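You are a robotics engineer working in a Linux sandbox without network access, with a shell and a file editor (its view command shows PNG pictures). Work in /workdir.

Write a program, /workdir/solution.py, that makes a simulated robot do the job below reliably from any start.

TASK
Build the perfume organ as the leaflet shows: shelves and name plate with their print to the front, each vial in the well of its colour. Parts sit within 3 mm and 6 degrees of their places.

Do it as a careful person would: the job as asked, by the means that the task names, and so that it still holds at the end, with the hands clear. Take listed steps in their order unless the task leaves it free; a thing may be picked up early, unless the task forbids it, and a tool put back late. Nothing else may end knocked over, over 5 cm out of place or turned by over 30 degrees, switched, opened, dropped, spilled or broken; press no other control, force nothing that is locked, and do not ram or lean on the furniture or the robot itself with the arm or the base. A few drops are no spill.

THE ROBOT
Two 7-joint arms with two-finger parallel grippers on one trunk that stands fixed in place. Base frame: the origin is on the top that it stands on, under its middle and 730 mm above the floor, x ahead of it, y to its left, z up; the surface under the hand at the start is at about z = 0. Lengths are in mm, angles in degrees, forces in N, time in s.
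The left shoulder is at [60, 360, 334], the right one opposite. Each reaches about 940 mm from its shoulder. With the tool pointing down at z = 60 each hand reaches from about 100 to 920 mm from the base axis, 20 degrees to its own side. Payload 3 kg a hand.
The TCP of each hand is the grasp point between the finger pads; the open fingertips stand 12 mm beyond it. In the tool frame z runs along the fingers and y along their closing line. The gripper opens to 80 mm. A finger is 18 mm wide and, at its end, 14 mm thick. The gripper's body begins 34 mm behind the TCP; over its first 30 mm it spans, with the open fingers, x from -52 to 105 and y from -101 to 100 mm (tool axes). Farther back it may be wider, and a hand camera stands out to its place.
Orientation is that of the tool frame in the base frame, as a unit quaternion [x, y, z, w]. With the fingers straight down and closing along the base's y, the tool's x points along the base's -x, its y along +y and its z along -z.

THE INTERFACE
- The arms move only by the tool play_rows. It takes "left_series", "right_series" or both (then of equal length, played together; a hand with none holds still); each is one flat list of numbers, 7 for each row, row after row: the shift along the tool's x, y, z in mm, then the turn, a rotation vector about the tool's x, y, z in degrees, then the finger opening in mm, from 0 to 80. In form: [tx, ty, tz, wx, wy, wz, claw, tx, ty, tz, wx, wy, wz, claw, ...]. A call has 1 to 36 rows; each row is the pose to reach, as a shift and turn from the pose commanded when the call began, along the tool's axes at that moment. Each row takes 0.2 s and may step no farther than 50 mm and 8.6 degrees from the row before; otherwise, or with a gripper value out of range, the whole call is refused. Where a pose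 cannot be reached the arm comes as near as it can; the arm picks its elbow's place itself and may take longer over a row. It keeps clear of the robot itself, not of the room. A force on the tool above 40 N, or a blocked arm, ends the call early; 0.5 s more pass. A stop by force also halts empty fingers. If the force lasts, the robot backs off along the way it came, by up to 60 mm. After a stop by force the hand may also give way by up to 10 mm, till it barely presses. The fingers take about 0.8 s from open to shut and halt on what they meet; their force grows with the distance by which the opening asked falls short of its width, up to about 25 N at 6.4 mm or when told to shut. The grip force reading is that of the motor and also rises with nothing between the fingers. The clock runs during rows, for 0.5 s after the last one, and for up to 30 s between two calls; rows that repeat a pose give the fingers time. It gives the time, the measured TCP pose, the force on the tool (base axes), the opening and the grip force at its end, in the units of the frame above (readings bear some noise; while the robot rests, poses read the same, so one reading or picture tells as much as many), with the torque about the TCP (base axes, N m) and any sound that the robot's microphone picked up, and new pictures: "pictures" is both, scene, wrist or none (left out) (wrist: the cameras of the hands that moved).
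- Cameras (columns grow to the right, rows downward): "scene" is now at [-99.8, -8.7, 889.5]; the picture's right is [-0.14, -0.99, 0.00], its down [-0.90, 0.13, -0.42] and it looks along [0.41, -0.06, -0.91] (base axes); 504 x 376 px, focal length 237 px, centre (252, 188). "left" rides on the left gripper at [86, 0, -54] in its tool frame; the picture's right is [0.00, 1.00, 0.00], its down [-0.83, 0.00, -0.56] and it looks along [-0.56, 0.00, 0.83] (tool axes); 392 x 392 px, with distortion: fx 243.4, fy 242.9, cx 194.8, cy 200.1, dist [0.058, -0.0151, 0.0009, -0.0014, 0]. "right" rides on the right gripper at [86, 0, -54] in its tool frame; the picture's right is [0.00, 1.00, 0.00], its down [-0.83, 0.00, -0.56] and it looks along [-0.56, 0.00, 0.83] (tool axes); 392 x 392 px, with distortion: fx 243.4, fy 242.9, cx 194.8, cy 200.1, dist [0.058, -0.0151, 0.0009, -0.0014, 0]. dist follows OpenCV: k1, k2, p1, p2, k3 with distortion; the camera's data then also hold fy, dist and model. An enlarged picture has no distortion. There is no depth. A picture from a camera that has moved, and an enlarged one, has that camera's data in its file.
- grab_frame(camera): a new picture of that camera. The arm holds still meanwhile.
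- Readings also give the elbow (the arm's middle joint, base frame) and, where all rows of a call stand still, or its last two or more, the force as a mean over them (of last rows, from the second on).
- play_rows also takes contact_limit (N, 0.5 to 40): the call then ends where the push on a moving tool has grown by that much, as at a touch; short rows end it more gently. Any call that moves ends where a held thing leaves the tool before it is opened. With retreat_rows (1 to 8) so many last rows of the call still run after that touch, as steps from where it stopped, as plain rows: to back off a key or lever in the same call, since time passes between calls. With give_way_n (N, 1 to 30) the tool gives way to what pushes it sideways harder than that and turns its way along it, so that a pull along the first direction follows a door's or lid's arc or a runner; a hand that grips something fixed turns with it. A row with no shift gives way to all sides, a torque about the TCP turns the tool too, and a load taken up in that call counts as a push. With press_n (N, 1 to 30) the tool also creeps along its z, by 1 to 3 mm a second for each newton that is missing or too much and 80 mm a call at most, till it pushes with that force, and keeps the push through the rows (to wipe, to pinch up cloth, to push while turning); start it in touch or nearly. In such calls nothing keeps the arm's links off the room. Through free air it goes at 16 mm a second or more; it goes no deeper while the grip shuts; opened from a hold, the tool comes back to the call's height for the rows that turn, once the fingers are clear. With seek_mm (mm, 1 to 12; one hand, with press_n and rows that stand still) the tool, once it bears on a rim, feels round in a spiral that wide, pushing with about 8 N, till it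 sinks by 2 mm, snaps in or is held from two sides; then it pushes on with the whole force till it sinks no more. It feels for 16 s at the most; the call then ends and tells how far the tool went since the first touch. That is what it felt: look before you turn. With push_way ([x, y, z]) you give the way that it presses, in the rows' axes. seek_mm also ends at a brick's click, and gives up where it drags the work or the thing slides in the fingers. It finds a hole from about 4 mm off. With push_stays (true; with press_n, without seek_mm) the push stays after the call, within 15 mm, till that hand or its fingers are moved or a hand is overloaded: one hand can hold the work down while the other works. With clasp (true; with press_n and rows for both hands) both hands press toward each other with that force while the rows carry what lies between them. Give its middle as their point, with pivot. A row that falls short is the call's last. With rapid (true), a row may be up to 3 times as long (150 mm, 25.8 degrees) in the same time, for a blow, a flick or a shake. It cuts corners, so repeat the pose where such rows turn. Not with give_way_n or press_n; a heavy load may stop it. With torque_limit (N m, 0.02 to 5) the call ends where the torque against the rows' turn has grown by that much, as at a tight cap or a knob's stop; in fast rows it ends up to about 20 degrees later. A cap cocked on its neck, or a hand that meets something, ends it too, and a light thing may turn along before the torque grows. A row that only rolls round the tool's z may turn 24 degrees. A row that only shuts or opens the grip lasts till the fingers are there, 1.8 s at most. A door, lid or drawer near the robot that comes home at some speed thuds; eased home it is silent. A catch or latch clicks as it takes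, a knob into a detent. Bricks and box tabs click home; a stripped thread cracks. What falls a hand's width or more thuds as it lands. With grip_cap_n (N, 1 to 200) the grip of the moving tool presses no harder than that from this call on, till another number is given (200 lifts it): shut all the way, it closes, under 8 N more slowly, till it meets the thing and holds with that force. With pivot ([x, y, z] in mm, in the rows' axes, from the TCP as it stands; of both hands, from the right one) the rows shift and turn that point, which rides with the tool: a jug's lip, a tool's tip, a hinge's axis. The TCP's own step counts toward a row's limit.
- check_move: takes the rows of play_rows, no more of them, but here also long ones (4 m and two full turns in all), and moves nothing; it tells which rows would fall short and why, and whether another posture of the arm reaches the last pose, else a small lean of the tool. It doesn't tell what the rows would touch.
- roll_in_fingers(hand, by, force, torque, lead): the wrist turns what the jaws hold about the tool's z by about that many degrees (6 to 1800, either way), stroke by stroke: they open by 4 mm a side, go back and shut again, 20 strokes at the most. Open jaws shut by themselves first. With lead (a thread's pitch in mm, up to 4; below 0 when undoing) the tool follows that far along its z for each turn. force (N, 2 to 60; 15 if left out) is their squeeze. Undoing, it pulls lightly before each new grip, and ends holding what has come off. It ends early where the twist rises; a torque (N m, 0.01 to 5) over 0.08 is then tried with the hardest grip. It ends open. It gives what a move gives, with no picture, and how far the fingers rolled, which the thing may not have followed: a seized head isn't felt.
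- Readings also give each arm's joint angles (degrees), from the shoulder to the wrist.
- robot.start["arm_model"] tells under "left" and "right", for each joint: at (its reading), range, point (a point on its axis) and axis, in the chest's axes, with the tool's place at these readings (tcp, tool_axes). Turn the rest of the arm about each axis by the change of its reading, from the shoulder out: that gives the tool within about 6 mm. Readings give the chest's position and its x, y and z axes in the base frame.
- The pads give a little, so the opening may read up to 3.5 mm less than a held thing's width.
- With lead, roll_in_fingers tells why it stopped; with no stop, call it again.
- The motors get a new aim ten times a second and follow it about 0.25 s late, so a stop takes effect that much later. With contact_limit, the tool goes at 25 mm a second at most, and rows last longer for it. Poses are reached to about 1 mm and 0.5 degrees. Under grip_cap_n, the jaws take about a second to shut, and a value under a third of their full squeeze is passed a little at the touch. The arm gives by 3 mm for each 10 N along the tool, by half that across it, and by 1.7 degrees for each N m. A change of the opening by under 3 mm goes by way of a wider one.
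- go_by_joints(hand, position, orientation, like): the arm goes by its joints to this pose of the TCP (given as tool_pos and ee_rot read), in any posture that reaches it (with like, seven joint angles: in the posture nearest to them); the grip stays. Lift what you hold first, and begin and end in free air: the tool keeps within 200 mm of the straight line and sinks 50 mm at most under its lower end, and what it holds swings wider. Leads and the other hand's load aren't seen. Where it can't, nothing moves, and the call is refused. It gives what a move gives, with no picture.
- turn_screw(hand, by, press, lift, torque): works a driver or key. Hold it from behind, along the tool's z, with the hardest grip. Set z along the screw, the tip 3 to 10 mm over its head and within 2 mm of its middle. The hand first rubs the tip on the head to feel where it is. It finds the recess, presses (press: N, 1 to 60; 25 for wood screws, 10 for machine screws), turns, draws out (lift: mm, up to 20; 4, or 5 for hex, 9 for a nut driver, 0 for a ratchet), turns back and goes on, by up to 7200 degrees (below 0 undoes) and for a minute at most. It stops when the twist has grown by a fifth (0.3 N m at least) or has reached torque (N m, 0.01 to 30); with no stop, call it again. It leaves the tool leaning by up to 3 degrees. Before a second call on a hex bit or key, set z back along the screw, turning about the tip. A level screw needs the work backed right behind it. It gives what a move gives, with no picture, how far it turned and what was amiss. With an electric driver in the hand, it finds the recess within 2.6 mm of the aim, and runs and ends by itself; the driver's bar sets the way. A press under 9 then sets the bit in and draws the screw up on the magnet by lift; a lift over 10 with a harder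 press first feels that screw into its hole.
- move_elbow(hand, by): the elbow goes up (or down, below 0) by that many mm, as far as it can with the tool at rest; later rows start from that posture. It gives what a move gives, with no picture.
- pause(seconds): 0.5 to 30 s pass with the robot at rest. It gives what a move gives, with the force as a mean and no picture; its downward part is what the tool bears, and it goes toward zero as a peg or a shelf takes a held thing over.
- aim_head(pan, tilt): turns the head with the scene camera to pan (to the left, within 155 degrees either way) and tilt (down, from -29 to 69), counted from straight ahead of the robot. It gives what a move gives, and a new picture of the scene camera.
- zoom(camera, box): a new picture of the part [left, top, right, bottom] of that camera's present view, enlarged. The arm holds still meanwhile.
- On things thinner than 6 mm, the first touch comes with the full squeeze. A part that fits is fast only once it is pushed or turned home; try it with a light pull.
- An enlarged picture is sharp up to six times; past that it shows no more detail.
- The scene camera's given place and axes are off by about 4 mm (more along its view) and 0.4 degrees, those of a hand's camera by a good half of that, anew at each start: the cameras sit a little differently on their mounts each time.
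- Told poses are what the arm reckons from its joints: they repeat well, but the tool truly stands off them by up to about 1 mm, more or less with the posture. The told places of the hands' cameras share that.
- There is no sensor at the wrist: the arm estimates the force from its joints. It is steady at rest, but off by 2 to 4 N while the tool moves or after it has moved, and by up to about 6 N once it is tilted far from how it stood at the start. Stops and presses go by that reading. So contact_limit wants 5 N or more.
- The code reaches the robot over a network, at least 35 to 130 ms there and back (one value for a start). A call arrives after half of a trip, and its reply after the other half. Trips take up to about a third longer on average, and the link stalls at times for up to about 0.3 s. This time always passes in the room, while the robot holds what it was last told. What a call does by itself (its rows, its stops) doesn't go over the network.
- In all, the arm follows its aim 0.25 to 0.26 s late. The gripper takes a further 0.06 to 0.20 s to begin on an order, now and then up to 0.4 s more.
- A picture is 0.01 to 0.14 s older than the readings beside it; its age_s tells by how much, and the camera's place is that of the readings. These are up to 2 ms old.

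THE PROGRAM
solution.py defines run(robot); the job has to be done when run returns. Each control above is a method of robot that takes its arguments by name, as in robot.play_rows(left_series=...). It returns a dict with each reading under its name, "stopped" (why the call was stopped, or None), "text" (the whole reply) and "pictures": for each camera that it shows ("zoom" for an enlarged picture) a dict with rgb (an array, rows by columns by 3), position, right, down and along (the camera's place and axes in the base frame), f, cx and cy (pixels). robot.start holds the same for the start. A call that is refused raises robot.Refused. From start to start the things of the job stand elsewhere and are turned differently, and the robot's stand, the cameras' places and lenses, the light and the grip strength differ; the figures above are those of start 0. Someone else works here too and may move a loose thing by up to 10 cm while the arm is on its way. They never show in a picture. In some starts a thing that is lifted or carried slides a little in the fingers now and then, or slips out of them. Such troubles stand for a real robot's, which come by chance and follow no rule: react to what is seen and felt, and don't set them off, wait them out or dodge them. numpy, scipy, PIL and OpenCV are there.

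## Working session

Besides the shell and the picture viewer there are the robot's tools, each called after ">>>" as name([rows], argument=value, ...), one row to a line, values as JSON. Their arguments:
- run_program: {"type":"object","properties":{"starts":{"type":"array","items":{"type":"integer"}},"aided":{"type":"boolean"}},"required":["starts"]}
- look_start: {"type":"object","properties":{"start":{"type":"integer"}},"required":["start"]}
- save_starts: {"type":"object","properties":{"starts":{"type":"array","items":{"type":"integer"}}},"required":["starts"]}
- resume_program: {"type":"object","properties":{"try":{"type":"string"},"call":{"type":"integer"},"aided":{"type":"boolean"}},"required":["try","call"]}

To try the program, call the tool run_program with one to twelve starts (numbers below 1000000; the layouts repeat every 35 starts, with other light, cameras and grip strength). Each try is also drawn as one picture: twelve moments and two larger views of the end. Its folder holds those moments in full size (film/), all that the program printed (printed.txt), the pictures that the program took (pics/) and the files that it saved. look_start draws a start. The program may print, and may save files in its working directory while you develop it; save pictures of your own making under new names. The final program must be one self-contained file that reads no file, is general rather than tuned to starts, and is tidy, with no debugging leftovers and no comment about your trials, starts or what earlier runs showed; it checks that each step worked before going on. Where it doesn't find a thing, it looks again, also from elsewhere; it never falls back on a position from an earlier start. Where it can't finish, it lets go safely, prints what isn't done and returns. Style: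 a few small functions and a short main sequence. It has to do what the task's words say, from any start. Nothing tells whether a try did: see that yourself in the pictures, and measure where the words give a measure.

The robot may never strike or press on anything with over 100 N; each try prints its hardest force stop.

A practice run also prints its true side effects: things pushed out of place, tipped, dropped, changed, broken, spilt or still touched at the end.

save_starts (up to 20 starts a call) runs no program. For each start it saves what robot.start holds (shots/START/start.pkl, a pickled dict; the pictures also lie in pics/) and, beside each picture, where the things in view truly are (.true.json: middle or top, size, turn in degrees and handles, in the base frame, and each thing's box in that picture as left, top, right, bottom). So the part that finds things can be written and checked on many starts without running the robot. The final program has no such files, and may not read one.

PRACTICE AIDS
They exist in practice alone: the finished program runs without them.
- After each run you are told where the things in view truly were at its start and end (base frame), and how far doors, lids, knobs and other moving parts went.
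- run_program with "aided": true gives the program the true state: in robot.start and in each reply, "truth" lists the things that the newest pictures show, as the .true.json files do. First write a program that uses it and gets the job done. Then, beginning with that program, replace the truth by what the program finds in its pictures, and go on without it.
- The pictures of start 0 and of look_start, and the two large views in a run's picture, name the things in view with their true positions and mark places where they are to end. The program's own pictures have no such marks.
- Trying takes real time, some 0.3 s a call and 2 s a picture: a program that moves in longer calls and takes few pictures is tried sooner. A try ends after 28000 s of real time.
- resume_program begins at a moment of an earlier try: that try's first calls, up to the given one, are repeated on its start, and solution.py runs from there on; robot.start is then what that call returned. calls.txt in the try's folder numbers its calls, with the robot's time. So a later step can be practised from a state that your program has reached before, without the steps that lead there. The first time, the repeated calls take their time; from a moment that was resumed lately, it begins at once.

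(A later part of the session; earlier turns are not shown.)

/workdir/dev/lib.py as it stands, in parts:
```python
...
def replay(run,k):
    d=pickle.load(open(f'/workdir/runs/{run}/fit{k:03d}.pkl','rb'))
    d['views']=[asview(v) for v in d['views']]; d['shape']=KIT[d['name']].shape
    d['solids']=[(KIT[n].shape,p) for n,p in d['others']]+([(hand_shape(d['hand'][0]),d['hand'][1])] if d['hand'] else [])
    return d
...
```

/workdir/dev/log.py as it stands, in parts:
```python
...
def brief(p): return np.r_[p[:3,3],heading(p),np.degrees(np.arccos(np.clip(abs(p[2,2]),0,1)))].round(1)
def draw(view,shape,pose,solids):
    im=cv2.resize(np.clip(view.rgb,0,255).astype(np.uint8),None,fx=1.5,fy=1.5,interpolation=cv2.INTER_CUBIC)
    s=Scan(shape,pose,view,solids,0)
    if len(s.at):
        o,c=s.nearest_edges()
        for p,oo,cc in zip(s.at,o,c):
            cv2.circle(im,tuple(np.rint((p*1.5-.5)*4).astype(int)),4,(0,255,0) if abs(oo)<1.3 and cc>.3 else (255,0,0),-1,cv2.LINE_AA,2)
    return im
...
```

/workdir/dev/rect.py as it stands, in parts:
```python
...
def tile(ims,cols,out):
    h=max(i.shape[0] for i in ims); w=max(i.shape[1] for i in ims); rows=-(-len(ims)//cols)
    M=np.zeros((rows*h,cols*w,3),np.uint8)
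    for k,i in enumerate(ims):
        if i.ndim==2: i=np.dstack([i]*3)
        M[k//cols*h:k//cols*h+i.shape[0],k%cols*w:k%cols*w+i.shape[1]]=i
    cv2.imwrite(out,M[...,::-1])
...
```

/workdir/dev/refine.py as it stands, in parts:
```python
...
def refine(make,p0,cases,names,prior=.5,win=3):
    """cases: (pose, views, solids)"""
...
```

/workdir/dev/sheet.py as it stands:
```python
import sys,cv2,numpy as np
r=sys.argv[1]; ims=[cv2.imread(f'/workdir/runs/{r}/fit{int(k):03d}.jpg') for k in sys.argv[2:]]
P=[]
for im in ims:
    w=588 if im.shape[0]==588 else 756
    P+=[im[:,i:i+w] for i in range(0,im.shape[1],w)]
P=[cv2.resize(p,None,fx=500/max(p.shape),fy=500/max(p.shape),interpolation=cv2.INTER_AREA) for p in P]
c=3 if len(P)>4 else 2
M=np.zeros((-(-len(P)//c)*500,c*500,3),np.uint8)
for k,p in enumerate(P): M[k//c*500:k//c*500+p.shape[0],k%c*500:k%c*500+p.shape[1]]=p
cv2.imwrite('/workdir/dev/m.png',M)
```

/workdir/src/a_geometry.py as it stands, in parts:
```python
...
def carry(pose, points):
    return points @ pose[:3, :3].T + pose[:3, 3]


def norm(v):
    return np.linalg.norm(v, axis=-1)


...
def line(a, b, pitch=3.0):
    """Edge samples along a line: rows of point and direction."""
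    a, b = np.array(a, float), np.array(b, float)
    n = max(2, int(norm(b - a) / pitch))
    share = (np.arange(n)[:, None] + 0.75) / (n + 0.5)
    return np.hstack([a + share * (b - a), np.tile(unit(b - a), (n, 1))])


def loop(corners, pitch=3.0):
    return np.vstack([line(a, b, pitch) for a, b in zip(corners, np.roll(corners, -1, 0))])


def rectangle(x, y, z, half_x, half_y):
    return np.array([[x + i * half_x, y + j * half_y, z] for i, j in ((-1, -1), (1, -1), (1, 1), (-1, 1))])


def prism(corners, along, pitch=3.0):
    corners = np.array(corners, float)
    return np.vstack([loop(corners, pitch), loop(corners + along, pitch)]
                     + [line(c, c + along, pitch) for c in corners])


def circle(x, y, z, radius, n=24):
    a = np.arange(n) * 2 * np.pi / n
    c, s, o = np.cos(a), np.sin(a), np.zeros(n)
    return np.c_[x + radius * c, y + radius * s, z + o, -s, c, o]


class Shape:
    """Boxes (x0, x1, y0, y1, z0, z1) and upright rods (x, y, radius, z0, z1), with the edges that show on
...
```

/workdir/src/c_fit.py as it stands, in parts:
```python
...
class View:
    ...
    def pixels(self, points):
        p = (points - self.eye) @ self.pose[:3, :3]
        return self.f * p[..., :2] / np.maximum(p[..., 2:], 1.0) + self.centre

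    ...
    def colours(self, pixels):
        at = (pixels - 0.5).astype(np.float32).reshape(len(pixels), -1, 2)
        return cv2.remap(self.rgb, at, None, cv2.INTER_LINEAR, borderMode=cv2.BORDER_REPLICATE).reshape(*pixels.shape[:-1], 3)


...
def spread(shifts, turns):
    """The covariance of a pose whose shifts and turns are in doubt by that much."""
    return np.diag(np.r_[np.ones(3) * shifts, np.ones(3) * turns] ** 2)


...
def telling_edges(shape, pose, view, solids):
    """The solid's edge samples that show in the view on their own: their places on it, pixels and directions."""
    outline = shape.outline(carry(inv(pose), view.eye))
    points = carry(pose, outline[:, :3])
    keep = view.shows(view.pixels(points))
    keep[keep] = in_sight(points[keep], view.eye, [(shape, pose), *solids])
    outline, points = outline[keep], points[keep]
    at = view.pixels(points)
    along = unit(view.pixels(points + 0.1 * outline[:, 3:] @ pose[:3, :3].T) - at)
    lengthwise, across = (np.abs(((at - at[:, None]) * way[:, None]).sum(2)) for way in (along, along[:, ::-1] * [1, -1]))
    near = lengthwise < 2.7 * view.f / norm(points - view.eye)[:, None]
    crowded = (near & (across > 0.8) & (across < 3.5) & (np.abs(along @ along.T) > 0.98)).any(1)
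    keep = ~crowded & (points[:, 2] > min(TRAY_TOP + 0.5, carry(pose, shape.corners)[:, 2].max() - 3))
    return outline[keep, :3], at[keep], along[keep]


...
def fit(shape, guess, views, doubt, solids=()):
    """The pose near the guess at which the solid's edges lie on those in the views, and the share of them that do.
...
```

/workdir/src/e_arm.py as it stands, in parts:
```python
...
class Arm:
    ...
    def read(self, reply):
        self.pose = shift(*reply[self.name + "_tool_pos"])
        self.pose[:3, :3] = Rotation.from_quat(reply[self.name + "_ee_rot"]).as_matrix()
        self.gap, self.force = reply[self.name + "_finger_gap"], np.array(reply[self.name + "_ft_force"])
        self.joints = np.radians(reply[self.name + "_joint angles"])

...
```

```bash
cd /workdir; sed -n '/install cream/,$p' runs/017_start0/log.txt | cut -c1-200 | head -110
```

```text
 148  100 #59 install cream shelf
 148  100 #59 choose cream shelf
 148  100 #59   -> right [-28.   0.  19.  -0.   0. -90.]
 158  110 #61     l 13  [219.8, 798.7, 421.1] gap 23.8 F [0.1, 0.3, -0.7]  err [-0.2 -1.3  1.1]
 168  119 #63     r 3  [275.4, 270.6, 116.5] gap 70.0 F [1.6, 0.5, -0.3]  err [ 0.4 -0.4  0.5]
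 169  119 #64   check: right hand would fall short: row 2, 3 (row 2: the arm would meet the other arm; short by 12.0 mm and 0.0 degrees; no clear posture reaches the last pose from here; it does with 
 169  119 #64   check: right hand would fall short: row 3, 4, 5 (row 3: the arm would meet the other arm; short by 12.0 mm and 0.0 degrees; no clear posture reaches the last pose from here; it does wi
 170  119 #64   check: right hand would fall short: row 4, 5, 6, 7 (row 4: the arm would meet the other arm; short by 12.0 mm and 0.0 degrees; no clear posture reaches the last pose from here; it does
 172  121 #65     r 2  [274.8, 305.7, 116.0] gap 70.0 F [1.5, 0.4, 0.5]  err [-0.2 -0.3  0. ]
 174  121 #66   fit 11 cream shelf 0.99 d [-0.36  1.13  0.46 -0.22  0.15  0.55] at [276.1 278.4  12.5 -89.4   0.3]
 174  121 #66 pick right cream shelf
 175  122 #67     r 2  [276.3, 306.2, 77.3] gap 41.9 F [0.6, 0.1, 0.2]  err [0.2 0.  0.8]
 177  124 #68     r 5  [276.2, 306.2, 45.6] gap 41.9 F [1.2, 1.2, 1.6]  err [ 0.2 -0.1  0.1]
 179  126 #69     r 7 {'contact_limit': 7} [276.0, 306.3, 31.5] gap 41.9 F [1.1, -0.1, 0.2]  err [ 0.1 -0.  -0. ]
 181  127 #70     r 2  [276.1, 306.3, 31.5] gap 27.2 F [0.7, 1.6, 1.6]  err [ 0.1 -0.  -0. ]
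 185  129 #71     r 7  [275.5, 306.5, 60.9] gap 27.2 F [1.2, 0.3, -1.5]  err [-0.5  0.2 -0.6]
 185  129 #71 put right cream shelf
 190  132 #72     r 11  [446.0, 5.8, 178.7] gap 27.2 F [0.7, 0.6, -0.2]  err [-1.1 -0.8  0.3]
 191  132 #73   fit 12 base 0.98 d [-0.58 -2.26 -0.18 -0.01  0.04  0.3 ] at [383.  -18.5   2.2 -91.5   0.2]
 192  132 #73   fit 13 left side 0.96 d [ 0.42 -0.28 -0.78 -0.14 -0.04  0.26] at [402.6  75.5   7.7 -91.1   0.5]
 192  132 #73   fit 14 right side 0.94 d [ 0.47  1.19  0.26 -0.03  0.09 -0.36] at [ 397.2 -114.5    6.3  -91.8    0.2]
 194  132 #74   fit 15 cream shelf 0.89 d [-0.11  0.34 -0.05 -0.6  -0.03  0.09] at [444.9 -22.4 159.8 -92.4   0.4]
 196  134 #75     r 4  [444.0, 7.1, 136.5] gap 27.2 F [1.0, 0.7, -0.2]  err [-0.6  0.1  0.7]
 197  134 #76   fit 16 base 0.90 d [-0.1   0.46 -0.63  0.04  0.02  0.03] at [383.5 -18.4   1.6 -91.5   0.2]
 198  134 #76   fit 17 left side 0.95 d [-0.28  0.16 -0.12 -0.13 -0.03 -0.06] at [403.2  75.9   7.  -91.1   0.5]
 198  134 #76   fit 18 right side 0.95 d [-0.    0.01  0.    0.02  0.02 -0.  ] at [ 397.7 -114.4    5.7  -91.8    0.2]
 200  136 #77     r 6  [444.9, 7.1, 124.2] gap 27.2 F [0.2, 0.7, 0.9]  err [-0.3 -0.1  0.1]
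 203  139 #78     r 11 {'contact_limit': 5} [445.3, 7.2, 115.2] gap 27.2 F [-0.2, 0.8, 0.1]  err [ 0.1 -0.   0.1]
 208  142 #79     r 9 {'contact_limit': 5} [445.2, 7.5, 107.5] gap 27.2 F [-0.3, 0.9, 0.5] stopped in row 9 (right hand): touch err [-0.   0.3  1.9]
 209  143 #80     r 2  [445.2, 7.5, 107.5] gap 42.1 F [0.6, 0.6, 0.8]  err [0. 0. 0.]
 211  145 #81     r 6  [445.0, 7.7, 137.5] gap 42.1 F [0.5, -0.4, -0.3]  err [0.  0.2 0. ]
 212  146 #82     r 3  [444.8, -27.6, 192.6] gap 42.1 F [1.3, 0.7, -0.8]  err [0.3 0.1 0.1]
 214  147 #84     r 3  [446.3, 42.7, 192.7] gap 42.1 F [1.5, 0.1, 1.6]  err [-0.3  0.4  0.1]
 215  147 #85   fit 19 cream shelf 0.97 d [-0.02 -0.42  0.13 -0.37  0.01  0.05] at [444.2 -20.4  88.6 -91.7   0.4]
 215  147 #85 install rose shelf
 215  147 #85 choose rose shelf
 215  147 #85   -> right [-28.   0.  19.  -0.   0. -90.]
 217  150 #86     r 7  [378.4, 250.2, 116.4] gap 42.1 F [0.9, 0.8, 0.6]  err [0.4 0.1 0.4]
 219  151 #88     r 3  [368.8, 319.1, 116.9] gap 42.1 F [1.1, -0.3, 0.9]  err [ 0.6 -0.3  0.9]
 220  151 #89   fit 20 rose shelf 0.99 d [-0.24  0.69  0.24 -0.75 -0.22 -0.58] at [377.6 257.3  12.2 -82.6   0.8]
 220  151 #89 pick right rose shelf
 222  153 #90     r 3  [375.1, 285.6, 76.0] gap 42.1 F [1.3, 0.1, 0.0]  err [ 0.3  0.2 -0.1]
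 223  154 #91     r 5  [374.8, 285.6, 44.2] gap 42.1 F [0.8, 0.4, -0.2]  err [ 0.4  0.3 -0.9]
 225  156 #92     r 7 {'contact_limit': 7} [373.8, 285.2, 31.6] gap 42.1 F [1.1, 0.7, 1.3]  err [-0.5  0.   0.5]
 227  157 #93     r 2  [373.8, 285.2, 31.7] gap 27.2 F [1.3, 0.7, 2.1]  err [-0.2  0.   0.3]
 230  159 #94     r 7  [373.6, 284.9, 61.0] gap 27.2 F [1.5, 0.7, -1.1]  err [-0.3 -0.3 -0.5]
 230  159 #94 put right rose shelf
 235  162 #95     r 11  [401.0, 9.0, 150.1] gap 27.2 F [2.6, -0.3, -0.7]  err [0.  0.4 0.2]
 236  162 #96   fit 21 base 0.93 d [-0.18  0.41 -0.61 -0.28 -0.07 -0.05] at [383.9 -18.2   1.  -91.5   0.1]
 237  162 #96   fit 22 left side 0.95 d [-0.08 -0.82  0.24 -0.02 -0.13 -0.11] at [402.9  76.2   6.4 -91.3   0.6]
 237  162 #96   fit 23 right side 0.94 d [ 0.21 -0.56  0.33  0.04  0.07  0.06] at [ 397.5 -114.4    5.4  -91.8    0.4]
 238  162 #97   fit 24 rose shelf 0.79 d [ 0.59 -0.44  0.14  0.12  0.13 -0.16] at [400.  -19.6 131.2 -91.8   0.2]
 241  164 #98     r 4  [401.1, 8.6, 107.4] gap 27.2 F [1.2, 1.0, 0.5]  err [-0.4  0.3  0.4]
 242  164 #99   fit 25 base 0.90 d [-0.43 -0.42 -0.17 -0.01 -0.03 -0.  ] at [383.5 -17.8   0.8 -91.5   0.1]
 242  164 #99   fit 26 left side 0.89 d [ 0.28  0.23  0.02 -0.03 -0.06 -0.09] at [402.7  76.3   6.2 -91.4   0.6]
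 242  164 #99   fit 27 right side 0.00 d [-0.  0.  0.  0. -0. -0.] at [ 397.1 -114.     5.3  -91.8    0.4]
 245  166 #100     r 5  [401.3, 8.1, 96.1] gap 27.2 F [1.3, 0.8, 0.5]  err [ 0.  -0.6  0.3]
 250  169 #101     r 11 {'contact_limit': 5} [401.4, 9.0, 87.1] gap 27.2 F [0.9, 0.7, 0.8]  err [0.1 0.3 0.3]
 254  172 #102     r 10 {'contact_limit': 5} [401.2, 9.2, 79.9] gap 27.2 F [1.0, 0.8, 1.4] stopped in row 10 (right hand): touch err [-0.1  0.5  2.6]
 256  173 #103     r 2  [401.2, 9.2, 79.8] gap 41.0 F [1.2, 1.0, 0.8]  err [ 0.   0.  -0.1]
 257  175 #104     r 6  [401.1, 9.4, 109.9] gap 41.0 F [1.3, 0.4, 1.0]  err [-0.1  0.1  0.1]
 259  176 #105     r 3  [400.3, -25.0, 164.5] gap 41.0 F [1.4, 1.7, 1.1]  err [ 0.4  0.2 -0.5]
 261  177 #107     r 3  [401.8, 45.1, 164.7] gap 41.0 F [0.9, -0.6, 0.9]  err [-0.1  0.3 -0. ]
 262  177 #108   fit 28 rose shelf 0.98 d [ 0.04 -0.19 -0.65 -0.9   0.12  0.24] at [400.2 -18.5  60.3 -91.5   0.7]
 262  177 #108 install teal shelf
 262  177 #108 choose teal shelf
 262  177 #108   -> right [-28.   0.  19.  -0.   0. -90.]
 264  180 #109     r 8  [184.6, 187.8, 103.8] gap 41.0 F [1.0, 1.0, 0.4]  err [ 0.7  0.8 -0.2]
 266  180 #110   check: right hand would fall short: row 1, 2 (row 1: the arm would meet the other arm; short by 10.0 mm and 0.0 degrees; no clear posture reaches the last pose from here; it does with
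 267  180 #110   check: right hand would fall short: row 2, 3, 4 (row 2: the arm would meet the other arm; short by 13.0 mm and 0.0 degrees; no clear posture reaches the last pose from here; it does w
 267  180 #110   check: right hand would fall short: row 3, 4, 5, 6 (row 3: the arm would meet the other arm; short by 13.0 mm and 0.0 degrees; no clear posture reaches the last pose from here; it doe
 269  182 #111     r 3  [220.6, 221.3, 103.9] gap 41.0 F [0.9, 0.1, 0.9]  err [ 1.1 -0.1 -0.1]
 270  182 #112   fit 29 teal shelf 1.00 d [-0.6   0.02  0.56 -1.44  0.2   0.07] at [184.  194.6   0.6 -90.9   1.5]
 270  182 #112 pick right teal shelf
 271  184 #113     r 3  [186.2, 222.1, 65.0] gap 41.0 F [1.7, 0.8, 0.4]  err [ 0.1 -0.2  0.4]
 273  185 #114     r 5  [185.5, 222.8, 33.5] gap 41.0 F [1.9, 0.6, 0.2]  err [ 0.2  0.3 -0.1]
 275  187 #115     r 7 {'contact_limit': 7} [185.2, 222.5, 19.7] gap 41.0 F [0.8, 0.1, 1.6]  err [ 0.2 -0.   0. ]
 276  188 #116     r 2  [185.1, 222.6, 19.6] gap 27.2 F [1.2, -1.0, 2.6]  err [ 0.   0.1 -0.1]
 279  190 #117     r 7  [184.9, 222.9, 49.8] gap 27.2 F [1.4, 0.3, -0.6]  err [-0.2  0.3  0.2]
 279  190 #117 put right teal shelf
 283  192 #118     r 8  [356.6, 10.1, 121.6] gap 27.2 F [0.0, 0.7, 0.5]  err [-0.5 -0.3  0.5]
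 284  192 #119   fit 30 base 0.92 d [ 0.28  0.46  0.    0.02 -0.04 -0.02] at [384.  -18.1   0.8 -91.6   0.1]
 284  192 #119   fit 31 left side 0.89 d [-0.22 -0.21 -0.14  0.03 -0.01  0.  ] at [403.   76.3   6.1 -91.4   0.5]
 285  192 #119   fit 32 right side 0.98 d [-0.17  0.23  0.06  0.02  0.    0.02] at [ 397.7 -114.1    5.4  -91.8    0.4]
 287  192 #120   fit 33 teal shelf 0.55 d [-0.16 -0.16 -0.38  3.05  0.02 -0.09] at [355.3 -17.6 102.6 -92.1   3. ]
 288  195 #121     r 4  [358.1, 10.2, 79.7] gap 27.2 F [0.8, 0.2, 0.3]  err [-0.3 -0.2  0.3]
 290  195 #122   fit 34 base 0.90 d [ 0.18 -0.17  0.31  0.   -0.09 -0.05] at [383.8 -18.3   1.1 -91.6   0.1]
 290  195 #122   fit 35 left side 0.86 d [ 0.    0.08 -0.02  0.03 -0.03  0.02] at [403.   76.1   6.2 -91.4   0.5]
 290  195 #122   fit 36 right side 0.00 d [-0.  0.  0.  0.  0. -0.] at [ 397.5 -114.3    5.9  -91.9    0.4]
 293  197 #123     r 5  [358.0, 9.8, 69.1] gap 27.2 F [1.0, 0.1, -0.6]  err [-0.3 -0.5  0.4]
 297  200 #124     r 11 {'contact_limit': 5} [358.7, 10.4, 59.9] gap 27.2 F [1.1, 0.7, 0.2]  err [0.4 0.1 0.2]
 302  202 #125     r 10 {'contact_limit': 5} [358.4, 10.7, 52.0] gap 27.2 F [0.8, 0.8, 1.1] stopped in row 10 (right hand): touch err [0.1 0.4 1.8]
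 303  204 #126     r 2  [358.4, 10.7, 52.0] gap 41.0 F [1.7, 1.1, 1.2]  err [0. 0. 0.]
 305  205 #127     r 6  [359.8, 10.6, 81.7] gap 41.0 F [1.2, 0.9, 1.1]  err [-0.2 -0.1 -0.3]
 306  206 #128     r 3  [356.1, -24.4, 136.4] gap 41.0 F [0.8, 1.2, -0.4]  err [ 0.  -0.1 -0.4]
 309  208 #130     r 3  [358.2, 45.3, 137.0] gap 41.0 F [0.8, 0.8, 0.6]  err [ 0.  -0.4  0.3]
 310  208 #131   fit 37 teal shelf 0.99 d [-0.47  0.33 -0.32 -1.11  0.11  0.05] at [356.9 -17.   32.4 -91.7   1. ]
 310  208 #131 install yellow vial
 310  208 #131 choose yellow vial
 311  208 #131   -> left [  0.   0.  63.  -0.   0. -90.]
 316  215 #132     r 26  [218.4, -800.3, 419.3] gap 41.0 F [1.4, 0.8, 0.5]  err [-1.6 -0.3 -0.7]
 324  224 #134     l 1  [362.4, -236.3, 157.2] gap 23.8 F [-1.5, -0.8, -1.2]  err [-0.5 -0.4  0.2]
 327  225 #136     l 3  [368.6, -165.6, 156.7] gap 23.8 F [-0.6, -0.8, -1.7]  err [-0.5  0.5 -0.3]
 328  225 #137   fit 38 yellow vial 0.54 d [ 0.02 -0.03  2.17  0.03  0.22 -0.01] at [ 366.  -201.    11.2  -95.     0.2]
 328  225 #137 pick left yellow vial
 329  226 #138     l 3  [365.3, -201.8, 119.0] gap 33.7 F [-0.1, 0.3, -0.5]  err [-0.6 -0.4 -0.2]
 330  228 #139     l 5  [365.9, -200.7, 88.4] gap 33.7 F [-1.2, -0.6, -0.2]  err [-0.   0.6  0.2]
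 332  230 #140     l 7 {'contact_limit': 7} [366.0, -201.3, 74.3] gap 33.7 F [-0.4, 1.5, 0.0]  err [ 0.1 -0.   0.1]
 334  231 #141     l 2  [366.1, -201.3, 74.3] gap 20.2 F [-0.2, 1.4, 0.4]  err [ 0.1 -0.   0.1]
 337  233 #142     l 7  [366.6, -201.6, 104.3] gap 20.2 F [-1.2, -0.9, -0.5]  err [ 0.6 -0.3  0. ]
```

```bash
cd /workdir && sed -n '/put left yellow/,$p' runs/017_start0/log.txt | cut -c1-200; python3 dev/sheet.py 017_start0 38 39 41 42 44 33 20
```

```text
 337  233 #142 put left yellow vial
 342  236 #143     l 11  [447.0, 36.9, 225.9] gap 20.2 F [-0.7, -0.4, -1.6]  err [-0.7  1.  -0. ]
 343  236 #144   fit 39 base 0.64 d [ 0.3  -0.   -0.21 -0.01  0.01  0.15] at [383.8 -18.6   0.9 -91.5   0.1]
 343  236 #144   fit 40 cream shelf 0.99 d [ 0.02 -0.26  0.32  0.32 -0.04 -0.06] at [444.7 -20.3  88.  -91.8   0.4]
 345  236 #145   fit 41 yellow vial 0.85 d [ 0.51 -1.13 -1.17  0.33 -0.12 -0.  ] at [445.2  36.  161.5 -91.9   0.4]
 347  238 #146     l 4  [447.9, 35.5, 181.7] gap 20.2 F [-0.1, 0.7, 0.5]  err [-0.6 -0.3 -0.4]
 348  238 #147   fit 42 base 0.83 d [ 0.21 -0.   -0.05 -0.02  0.01 -0.07] at [383.8 -18.8   0.9 -91.5   0.1]
 348  238 #147   fit 43 cream shelf 0.93 d [-0.29  0.06  0.43  0.09  0.02  0.04] at [444.8 -20.3  88.4 -91.8   0.3]
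 350  240 #148     l 5  [448.3, 35.9, 171.3] gap 20.2 F [-0.1, 0.0, 0.8]  err [-0.2  0.1 -0.2]
 354  242 #149     l 10 {'contact_limit': 5} [447.9, 35.3, 163.2] gap 20.2 F [-1.2, -0.4, 0.3]  err [-0.6 -0.5  0.7]
 357  244 #150     l 7 {'contact_limit': 5} [448.7, 35.9, 159.7] gap 20.2 F [-1.9, -0.1, -0.4] stopped in row 6 (left hand): touch err [0.2 0.1 3.7]
 359  245 #151     l 2  [448.7, 35.8, 159.6] gap 34.2 F [-0.6, 0.6, -0.9]  err [ 0.  -0.1 -0.1]
 360  247 #152     l 6  [448.9, 35.7, 189.3] gap 34.2 F [-0.4, 1.6, -1.6]  err [-0.2 -0.1 -0.3]
 361  248 #153     l 3  [446.4, 0.8, 243.2] gap 34.2 F [-1.2, 0.5, -0.9]  err [-0.3 -0.3 -0.3]
 363  250 #155     l 3  [448.8, 71.3, 243.3] gap 34.2 F [-0.7, 0.3, -0.7]  err [-0.1  0.2 -0. ]
 364  250 #156   fit 44 yellow vial 0.75 d [-0.33  0.13  1.55  0.43  0.35 -0.01] at [446.5  36.2  97.  -91.8   0.3]
 364  250 #156 install orange vial
 364  250 #156 choose orange vial
 365  250 #156   -> left [  0.   0.  63.  -0.   0. -90.]
 369  254 #157     l 12  [424.7, -352.2, 156.5] gap 34.2 F [-1.7, 0.5, -1.0]  err [-0.2 -0.3 -0.5]
 371  255 #159     l 3  [431.1, -282.0, 157.0] gap 34.2 F [-0.9, -1.5, -1.3]  err [0.  0.1 0. ]
 372  255 #160   fit 45 orange vial 0.65 d [-0.51  0.27  2.51 -0.04  0.08 -0.01] at [ 428.3 -316.5   11.5  -95.     0.1]
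 372  255 #160 pick left orange vial
 373  257 #161     l 3  [428.0, -316.6, 118.5] gap 34.2 F [0.0, 1.4, -0.9]  err [-0.4  0.1 -1. ]
 374  258 #162     l 5  [428.9, -316.6, 89.2] gap 34.2 F [-0.7, 1.7, 0.3]  err [0.5 0.  0.7]
 376  260 #163     l 7 {'contact_limit': 7} [428.3, -317.0, 74.2] gap 34.2 F [-1.4, -0.1, 1.4]  err [-0.  -0.4 -0.3]
 377  261 #164     l 2  [428.3, -317.0, 74.3] gap 20.2 F [-0.3, -0.2, 1.2]  err [-0.  -0.2 -0.1]
 380  263 #165     l 7  [428.3, -316.3, 104.8] gap 20.2 F [0.6, 2.0, -1.6]  err [-0.   0.6  0.5]
 380  263 #165 put left orange vial
 384  266 #166     l 11  [444.5, -20.7, 225.6] gap 20.2 F [1.0, 0.5, -1.1]  err [-0.6 -0.2 -0.5]
 385  266 #167   fit 46 base 0.00 d [-0.  0.  0. -0. -0. -0.] at [383.8 -18.8   0.9 -91.5   0.1]
 385  266 #167 TROUBLE the base is not where it was
```

View /workdir/dev/m.png

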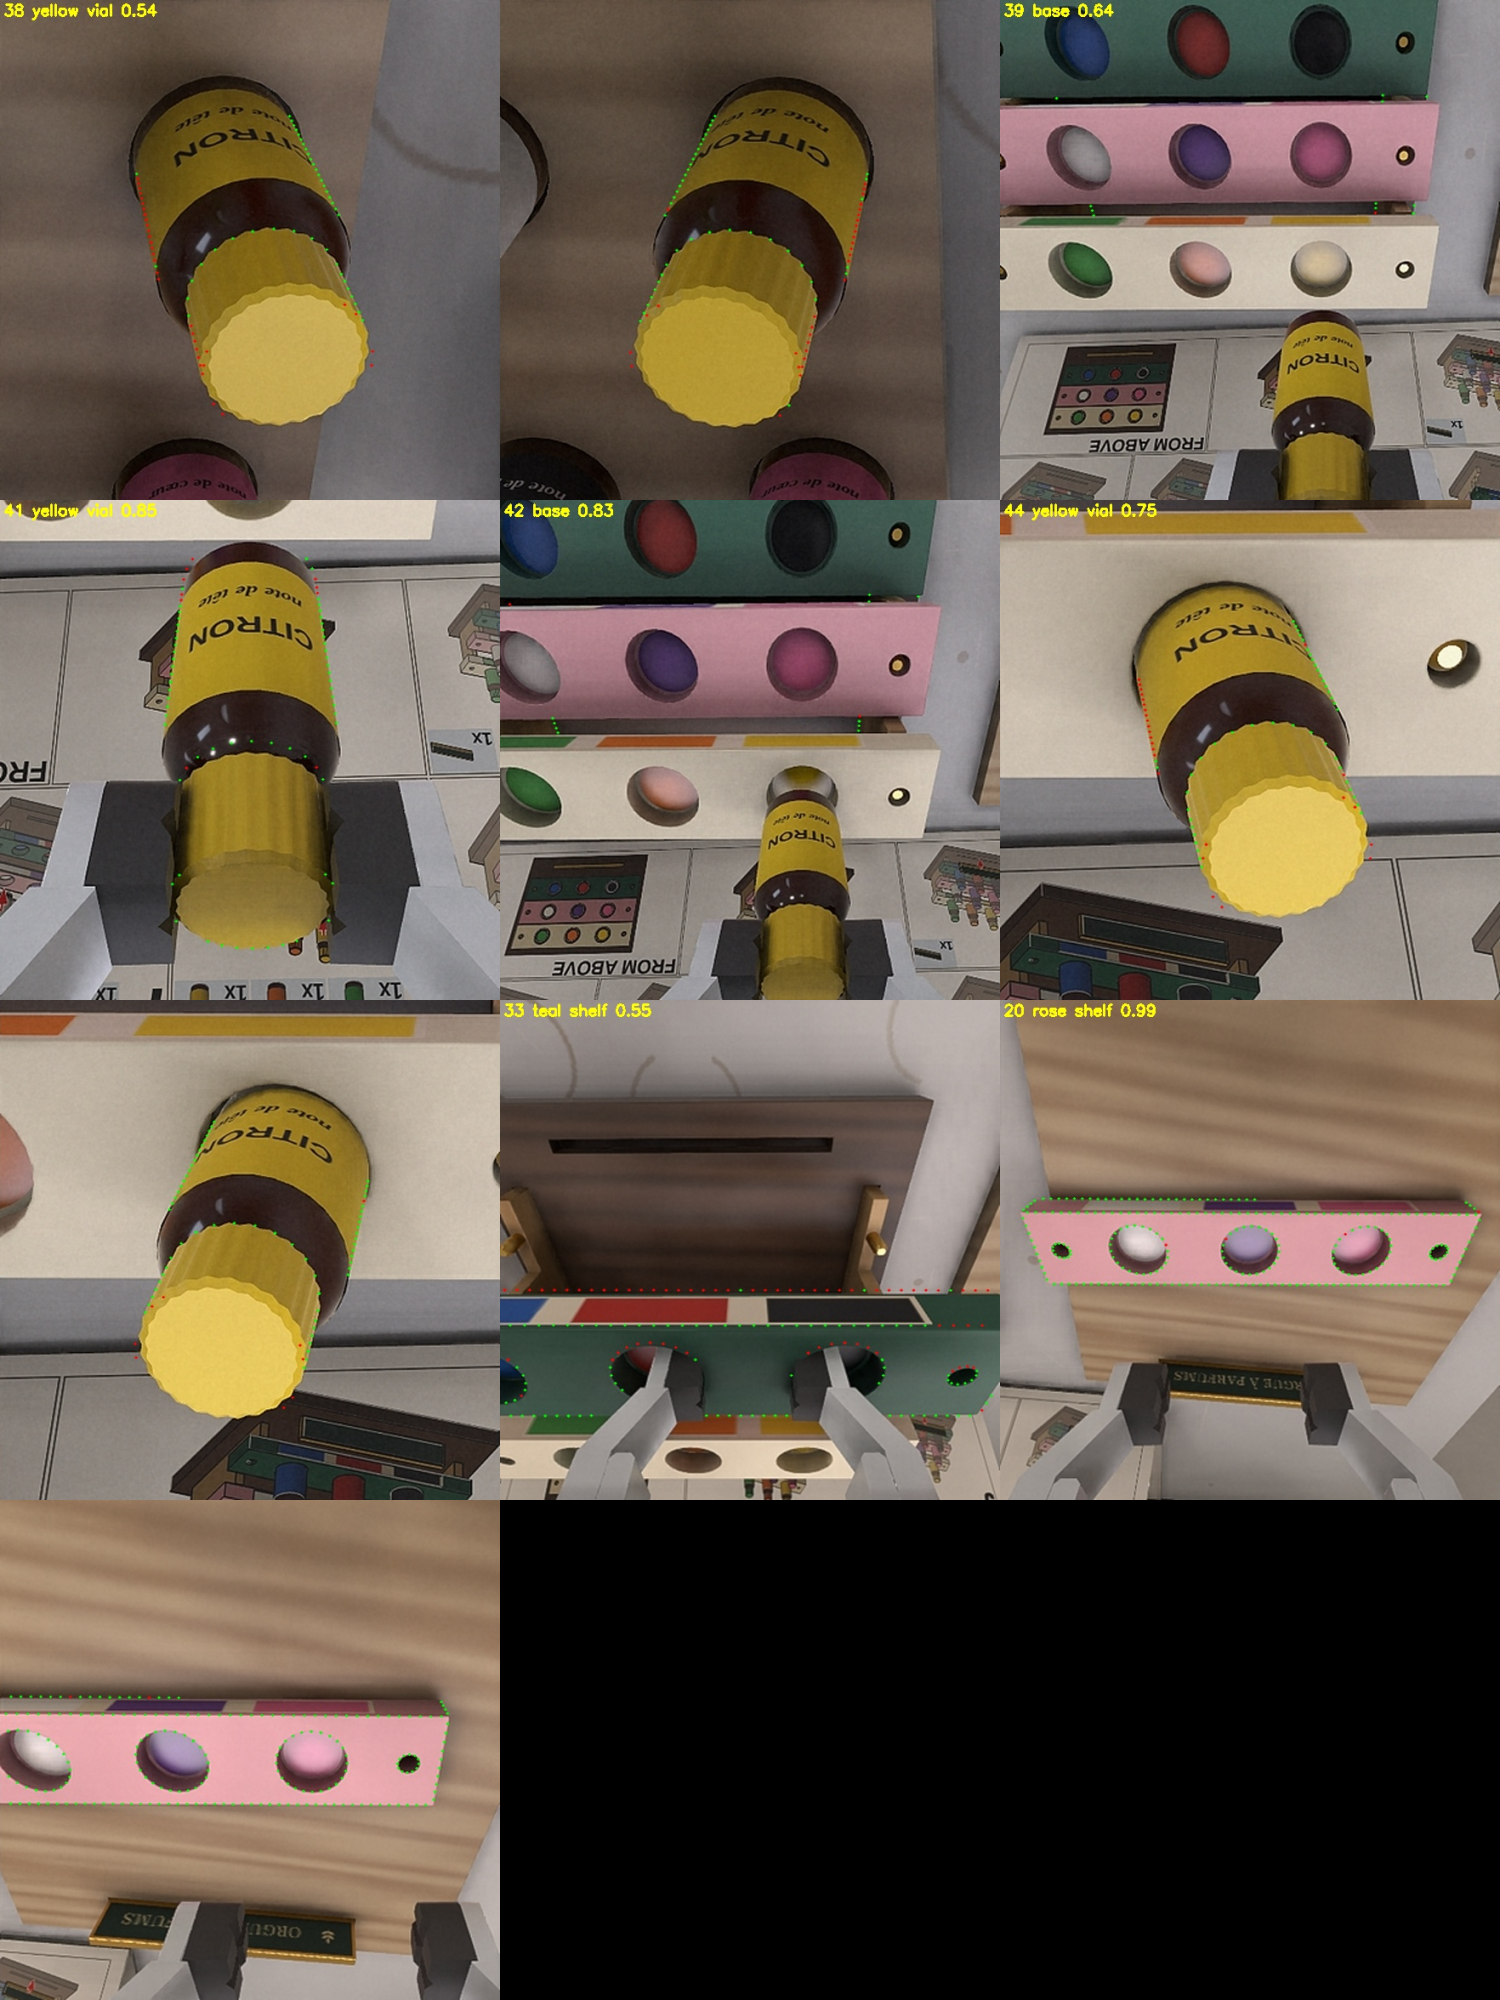

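```bash
cd /workdir && python3 - <<'E'
s=open('src/c_fit.py').read()
s=s.replace("near = lengthwise < 2.7 * view.f / norm(points - view.eye)[:, None]","near = (lengthwise < 2.7 * view.f / norm(points - view.eye)[:, None]) & (norm(points - points[:, None]) > 4)")
open('src/c_fit.py','w').write(s)
E
cat > dev/t8.py <<'E'
from refine import *
def face(v,pose,o,a,b,ra,rb,s):
    A,B=np.meshgrid(np.arange(ra[0],ra[1],1/s),np.arange(rb[1],rb[0],-1/s))
    P=carry(pose,np.array(o,float)+A[...,None]*np.array(a)+B[...,None]*np.array(b))
    im=np.clip(v.colours(v.pixels(P))*1.3,0,255).astype(np.uint8).copy()
    for g in range(int(rb[0]//2*2),int(rb[1]),2):
        y=int((rb[1]-g)*s); cv2.line(im,(0,y),(14 if g%10 else 30,y),(0,255,255),1)
        if g%10==0: cv2.putText(im,str(g),(32,y+4),0,.4,(0,255,255),1)
    for g in range(int(ra[0]//10*10),int(ra[1]),10):
        x=int((g-ra[0])*s); cv2.line(im,(x,0),(x,10),(0,255,255),1); cv2.putText(im,str(g),(x,22),0,.4,(0,255,255),1)
    return im
d=replay('017_start0',41); v=d['views'][0]; p=d['result'][0].copy(); p[2,3]=d['hand'][1][2,3]-65.0
ims=[face(v,p,(0,y,0),(1,0,0),(0,0,1),(-18,18),(-4,74),9) for y in(-13.5,-10.2,0)]
tile(ims,3,'m.png')
ims=[]
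for k in(24,15,33):
    d=replay('017_start0',k); ims.append(face(d['views'][0],d['guess'],(0,-21,0),(1,0,0),(0,0,1),(-112,112),(-6,24),6))
tile(ims,1,'m2.png')
tile([cv2.imread('m.png')[...,::-1],cv2.imread('m2.png')[...,::-1]],1,'m.png')
E
cd dev; python3 t8.py
```

```text
(no output)
```

View /workdir/dev/m.png

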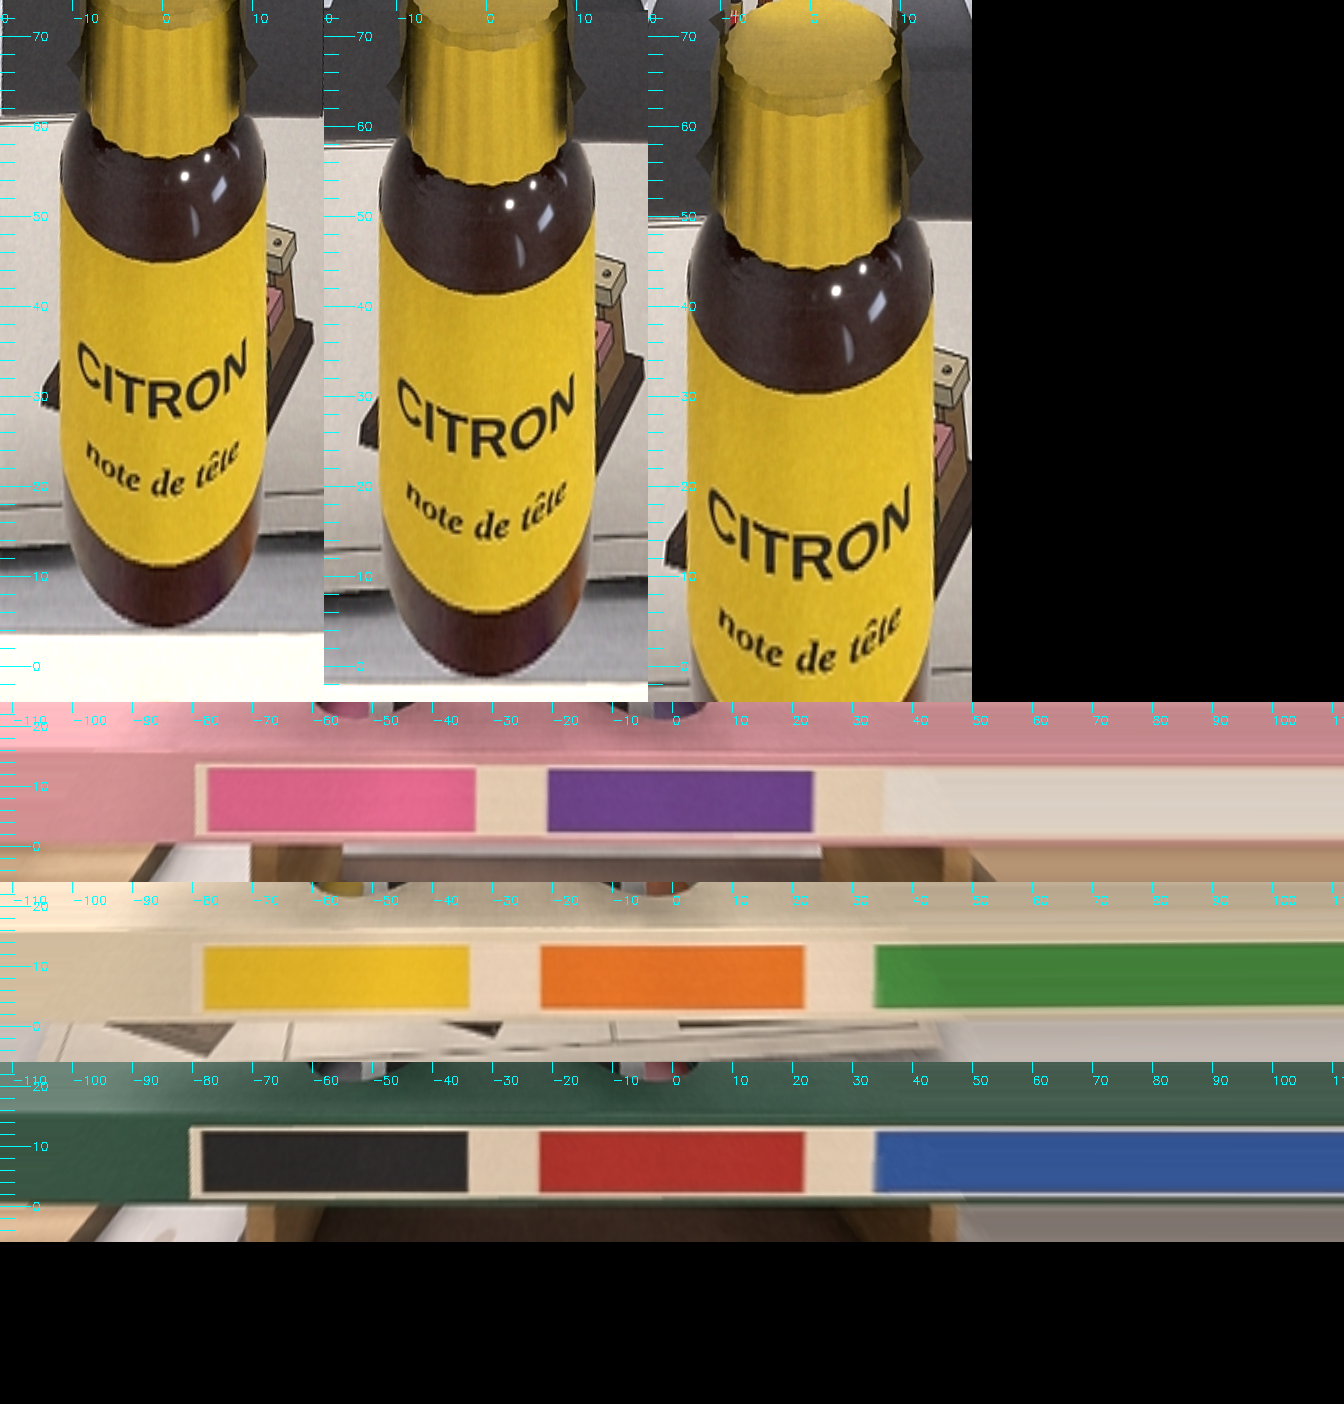

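```bash
cd /workdir && cat > dev/t9.py <<'E'
from refine import *
def vial(p):
    R,l0,l1,r,c0,c1,rt,rb=p
    return Shape(rods=[(0,0,R,1,44),(0,0,r,c0,c1)],edges=[circle(0,0,68,rt,32),circle(0,0,c1,r,32),circle(0,0,c0,r,32),circle(0,0,l0,R,40),circle(0,0,l1,R,40),circle(0,0,1,rb,40)])
p0=[13.5,8.5,42.5,10.3,52.5,66.7,9.3,13.4]
cases=[]
for k in(38,45,44,41):
    d=replay('017_start0',k); pose,s=fit(vial(p0),d['guess'],d['views'],spread(2,1),d['solids']); print(brief(pose),s); cases.append((pose,d['views'],d['solids']))
p,c=refine(vial,p0,cases,'R l0 l1 r c0 c1 rt rb',win=4)
ims=[]
for pose,views,solids in c:
    print(brief(pose)); ims.append(draw(views[0],[(vial(p),pose)],solids,k=1.5 and 2,gain=1.3))
def shelf(p):
    hx,hy,wr,hr,z0,z1,pw,wx,zb=p
    rims=[circle(x,0,16,wr) for x in(-wx,0,wx)]+[circle(x,0,16,hr,12) for x in(-95,95)]
    patches=[loop(np.array([(x+i*pw,-hy,z) for i,z in((-1,z0),(1,z0),(1,z1),(-1,z1))]),3.1) for x in(-56,0,56)]
    return Shape(boxes=[(-hx,hx,-hy,hy,zb,16)],edges=[prism(rectangle(0,0,zb,hx,hy),(0,0,16-zb),4.3),*rims,*patches])
p0=[108,21,14.3,4.3,3,13,22,56,0]; cases=[]
for k in(11,15,19,20,24,28,29,33,37,40,43):
    d=replay('017_start0',k); pose,s=fit(shelf(p0),d['guess'],d['views'],d['doubt'],d['solids']); print(k,brief(pose),s); cases.append((pose,d['views'],d['solids']))
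p,c=refine(shelf,p0,cases,'hx hy wr hr z0 z1 pw wx zb')
for pose,views,solids in c: print(brief(pose))
for pose,views,solids in (c[7],c[8]): ims.append(draw(views[0],[(shelf(p),pose)],solids,k=2,gain=1.3))
tile([cv2.resize(i,None,fx=.66,fy=.66,interpolation=cv2.INTER_AREA) for i in ims],3,'m.png')
E
cd dev; python3 t9.py
```

```text
[ 365.98 -201.02   10.68  -95.      0.25    0.2 ] 0.5858895705521472
[ 428.36 -316.54   10.97  -95.      0.24    0.08] 0.599388379204893
[446.68  36.11  96.55 -91.79   0.34   0.13] 0.6242236024844721
[445.94  36.04 162.63 -91.89   0.34  -0.19] 0.7159090909090909
rms 1.36 0.94 {'R': 13.72, 'l0': 8.72, 'l1': 42.84, 'r': 10.54, 'c0': 51.91, 'c1': 66.89, 'rt': 9.52, 'rb': 13.39}
rms 0.78 0.79 {'R': 13.73, 'l0': 8.79, 'l1': 42.9, 'r': 10.57, 'c0': 51.99, 'c1': 66.92, 'rt': 9.53, 'rb': 13.35}
rms 0.8 0.8 {'R': 13.73, 'l0': 8.79, 'l1': 42.9, 'r': 10.57, 'c0': 51.99, 'c1': 66.91, 'rt': 9.53, 'rb': 13.34}
sd [0.01 0.07 0.04 0.01 0.04 0.03 0.01 0.07]
[ 366.37 -201.12    9.74  -95.36    0.06    0.16]
[ 428.73 -316.55   10.28  -94.93    0.14    0.1 ]
[447.02  36.12  95.8  -91.49   0.21   0.2 ]
[446.65  35.99 161.2  -91.91  -0.48  -0.26]
11 [276.04 278.3   12.53 -89.37  -0.5    0.2 ] 0.8628318584070797
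15 [444.52 -22.4  159.92 -92.37  -0.34   0.16] 0.9120370370370371
19 [444.15 -20.45  88.68 -91.7   -0.72   0.14] 0.8987341772151899
20 [377.72 257.29  12.15 -82.5   -0.72  -0.12] 0.8710247349823321
24 [399.93 -19.69 131.24 -91.63   0.14   0.01] 0.8294930875576036
28 [400.14 -18.55  60.34 -91.45  -0.72  -0.02] 0.8938193343898574
29 [184.03 194.61   0.59 -90.95  -1.1    0.19] 0.9956521739130435
33 [355.58 -17.52 102.8  -92.     0.83  -0.09] 0.7844036697247706
37 [356.86 -17.02  32.51 -91.67  -0.82   0.08] 0.9320695102685624
40 [444.62 -20.28  88.04 -91.71  -0.55  -0.1 ] 0.8522012578616353
43 [444.67 -20.29  88.43 -91.73  -0.32  -0.08] 0.8996138996138996
rms 0.73 0.69 {'hx': 108.01, 'hy': 20.94, 'wr': 14.31, 'hr': 4.23, 'z0': 2.76, 'z1': 12.9, 'pw': 22.1, 'wx': 56.04, 'zb': 0.56}
rms 0.67 0.66 {'hx': 108.02, 'hy': 20.94, 'wr': 14.31, 'hr': 4.23, 'z0': 2.76, 'z1': 12.93, 'pw': 22.1, 'wx': 56.05, 'zb': 0.64}
rms 0.67 0.66 {'hx': 108.02, 'hy': 20.95, 'wr': 14.32, 'hr': 4.23, 'z0': 2.75, 'z1': 12.93, 'pw': 22.1, 'wx': 56.05, 'zb': 0.67}
sd [0.03 0.02 0.01 0.02 0.04 0.03 0.02 0.02 0.04]
[275.89 278.3   12.55 -89.34  -0.56   0.22]
[444.51 -22.43 159.92 -92.32  -0.45   0.19]
[444.11 -20.46  88.71 -91.69  -0.73   0.16]
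[377.81 257.31  12.07 -82.48  -0.49  -0.08]
[400.21 -19.94 131.09 -91.27   0.18   0.27]
[400.06 -18.57  60.38 -91.41  -0.73   0.03]
[184.09 194.6    0.53 -90.94  -1.07   0.2 ]
[355.64 -17.52 102.8  -91.96   0.84  -0.1 ]
[356.67 -17.03  32.65 -91.71  -0.92   0.04]
[444.54 -20.26  88.17 -91.67  -0.32   0.01]
[444.53 -20.29  88.55 -91.69  -0.41  -0.01]
```

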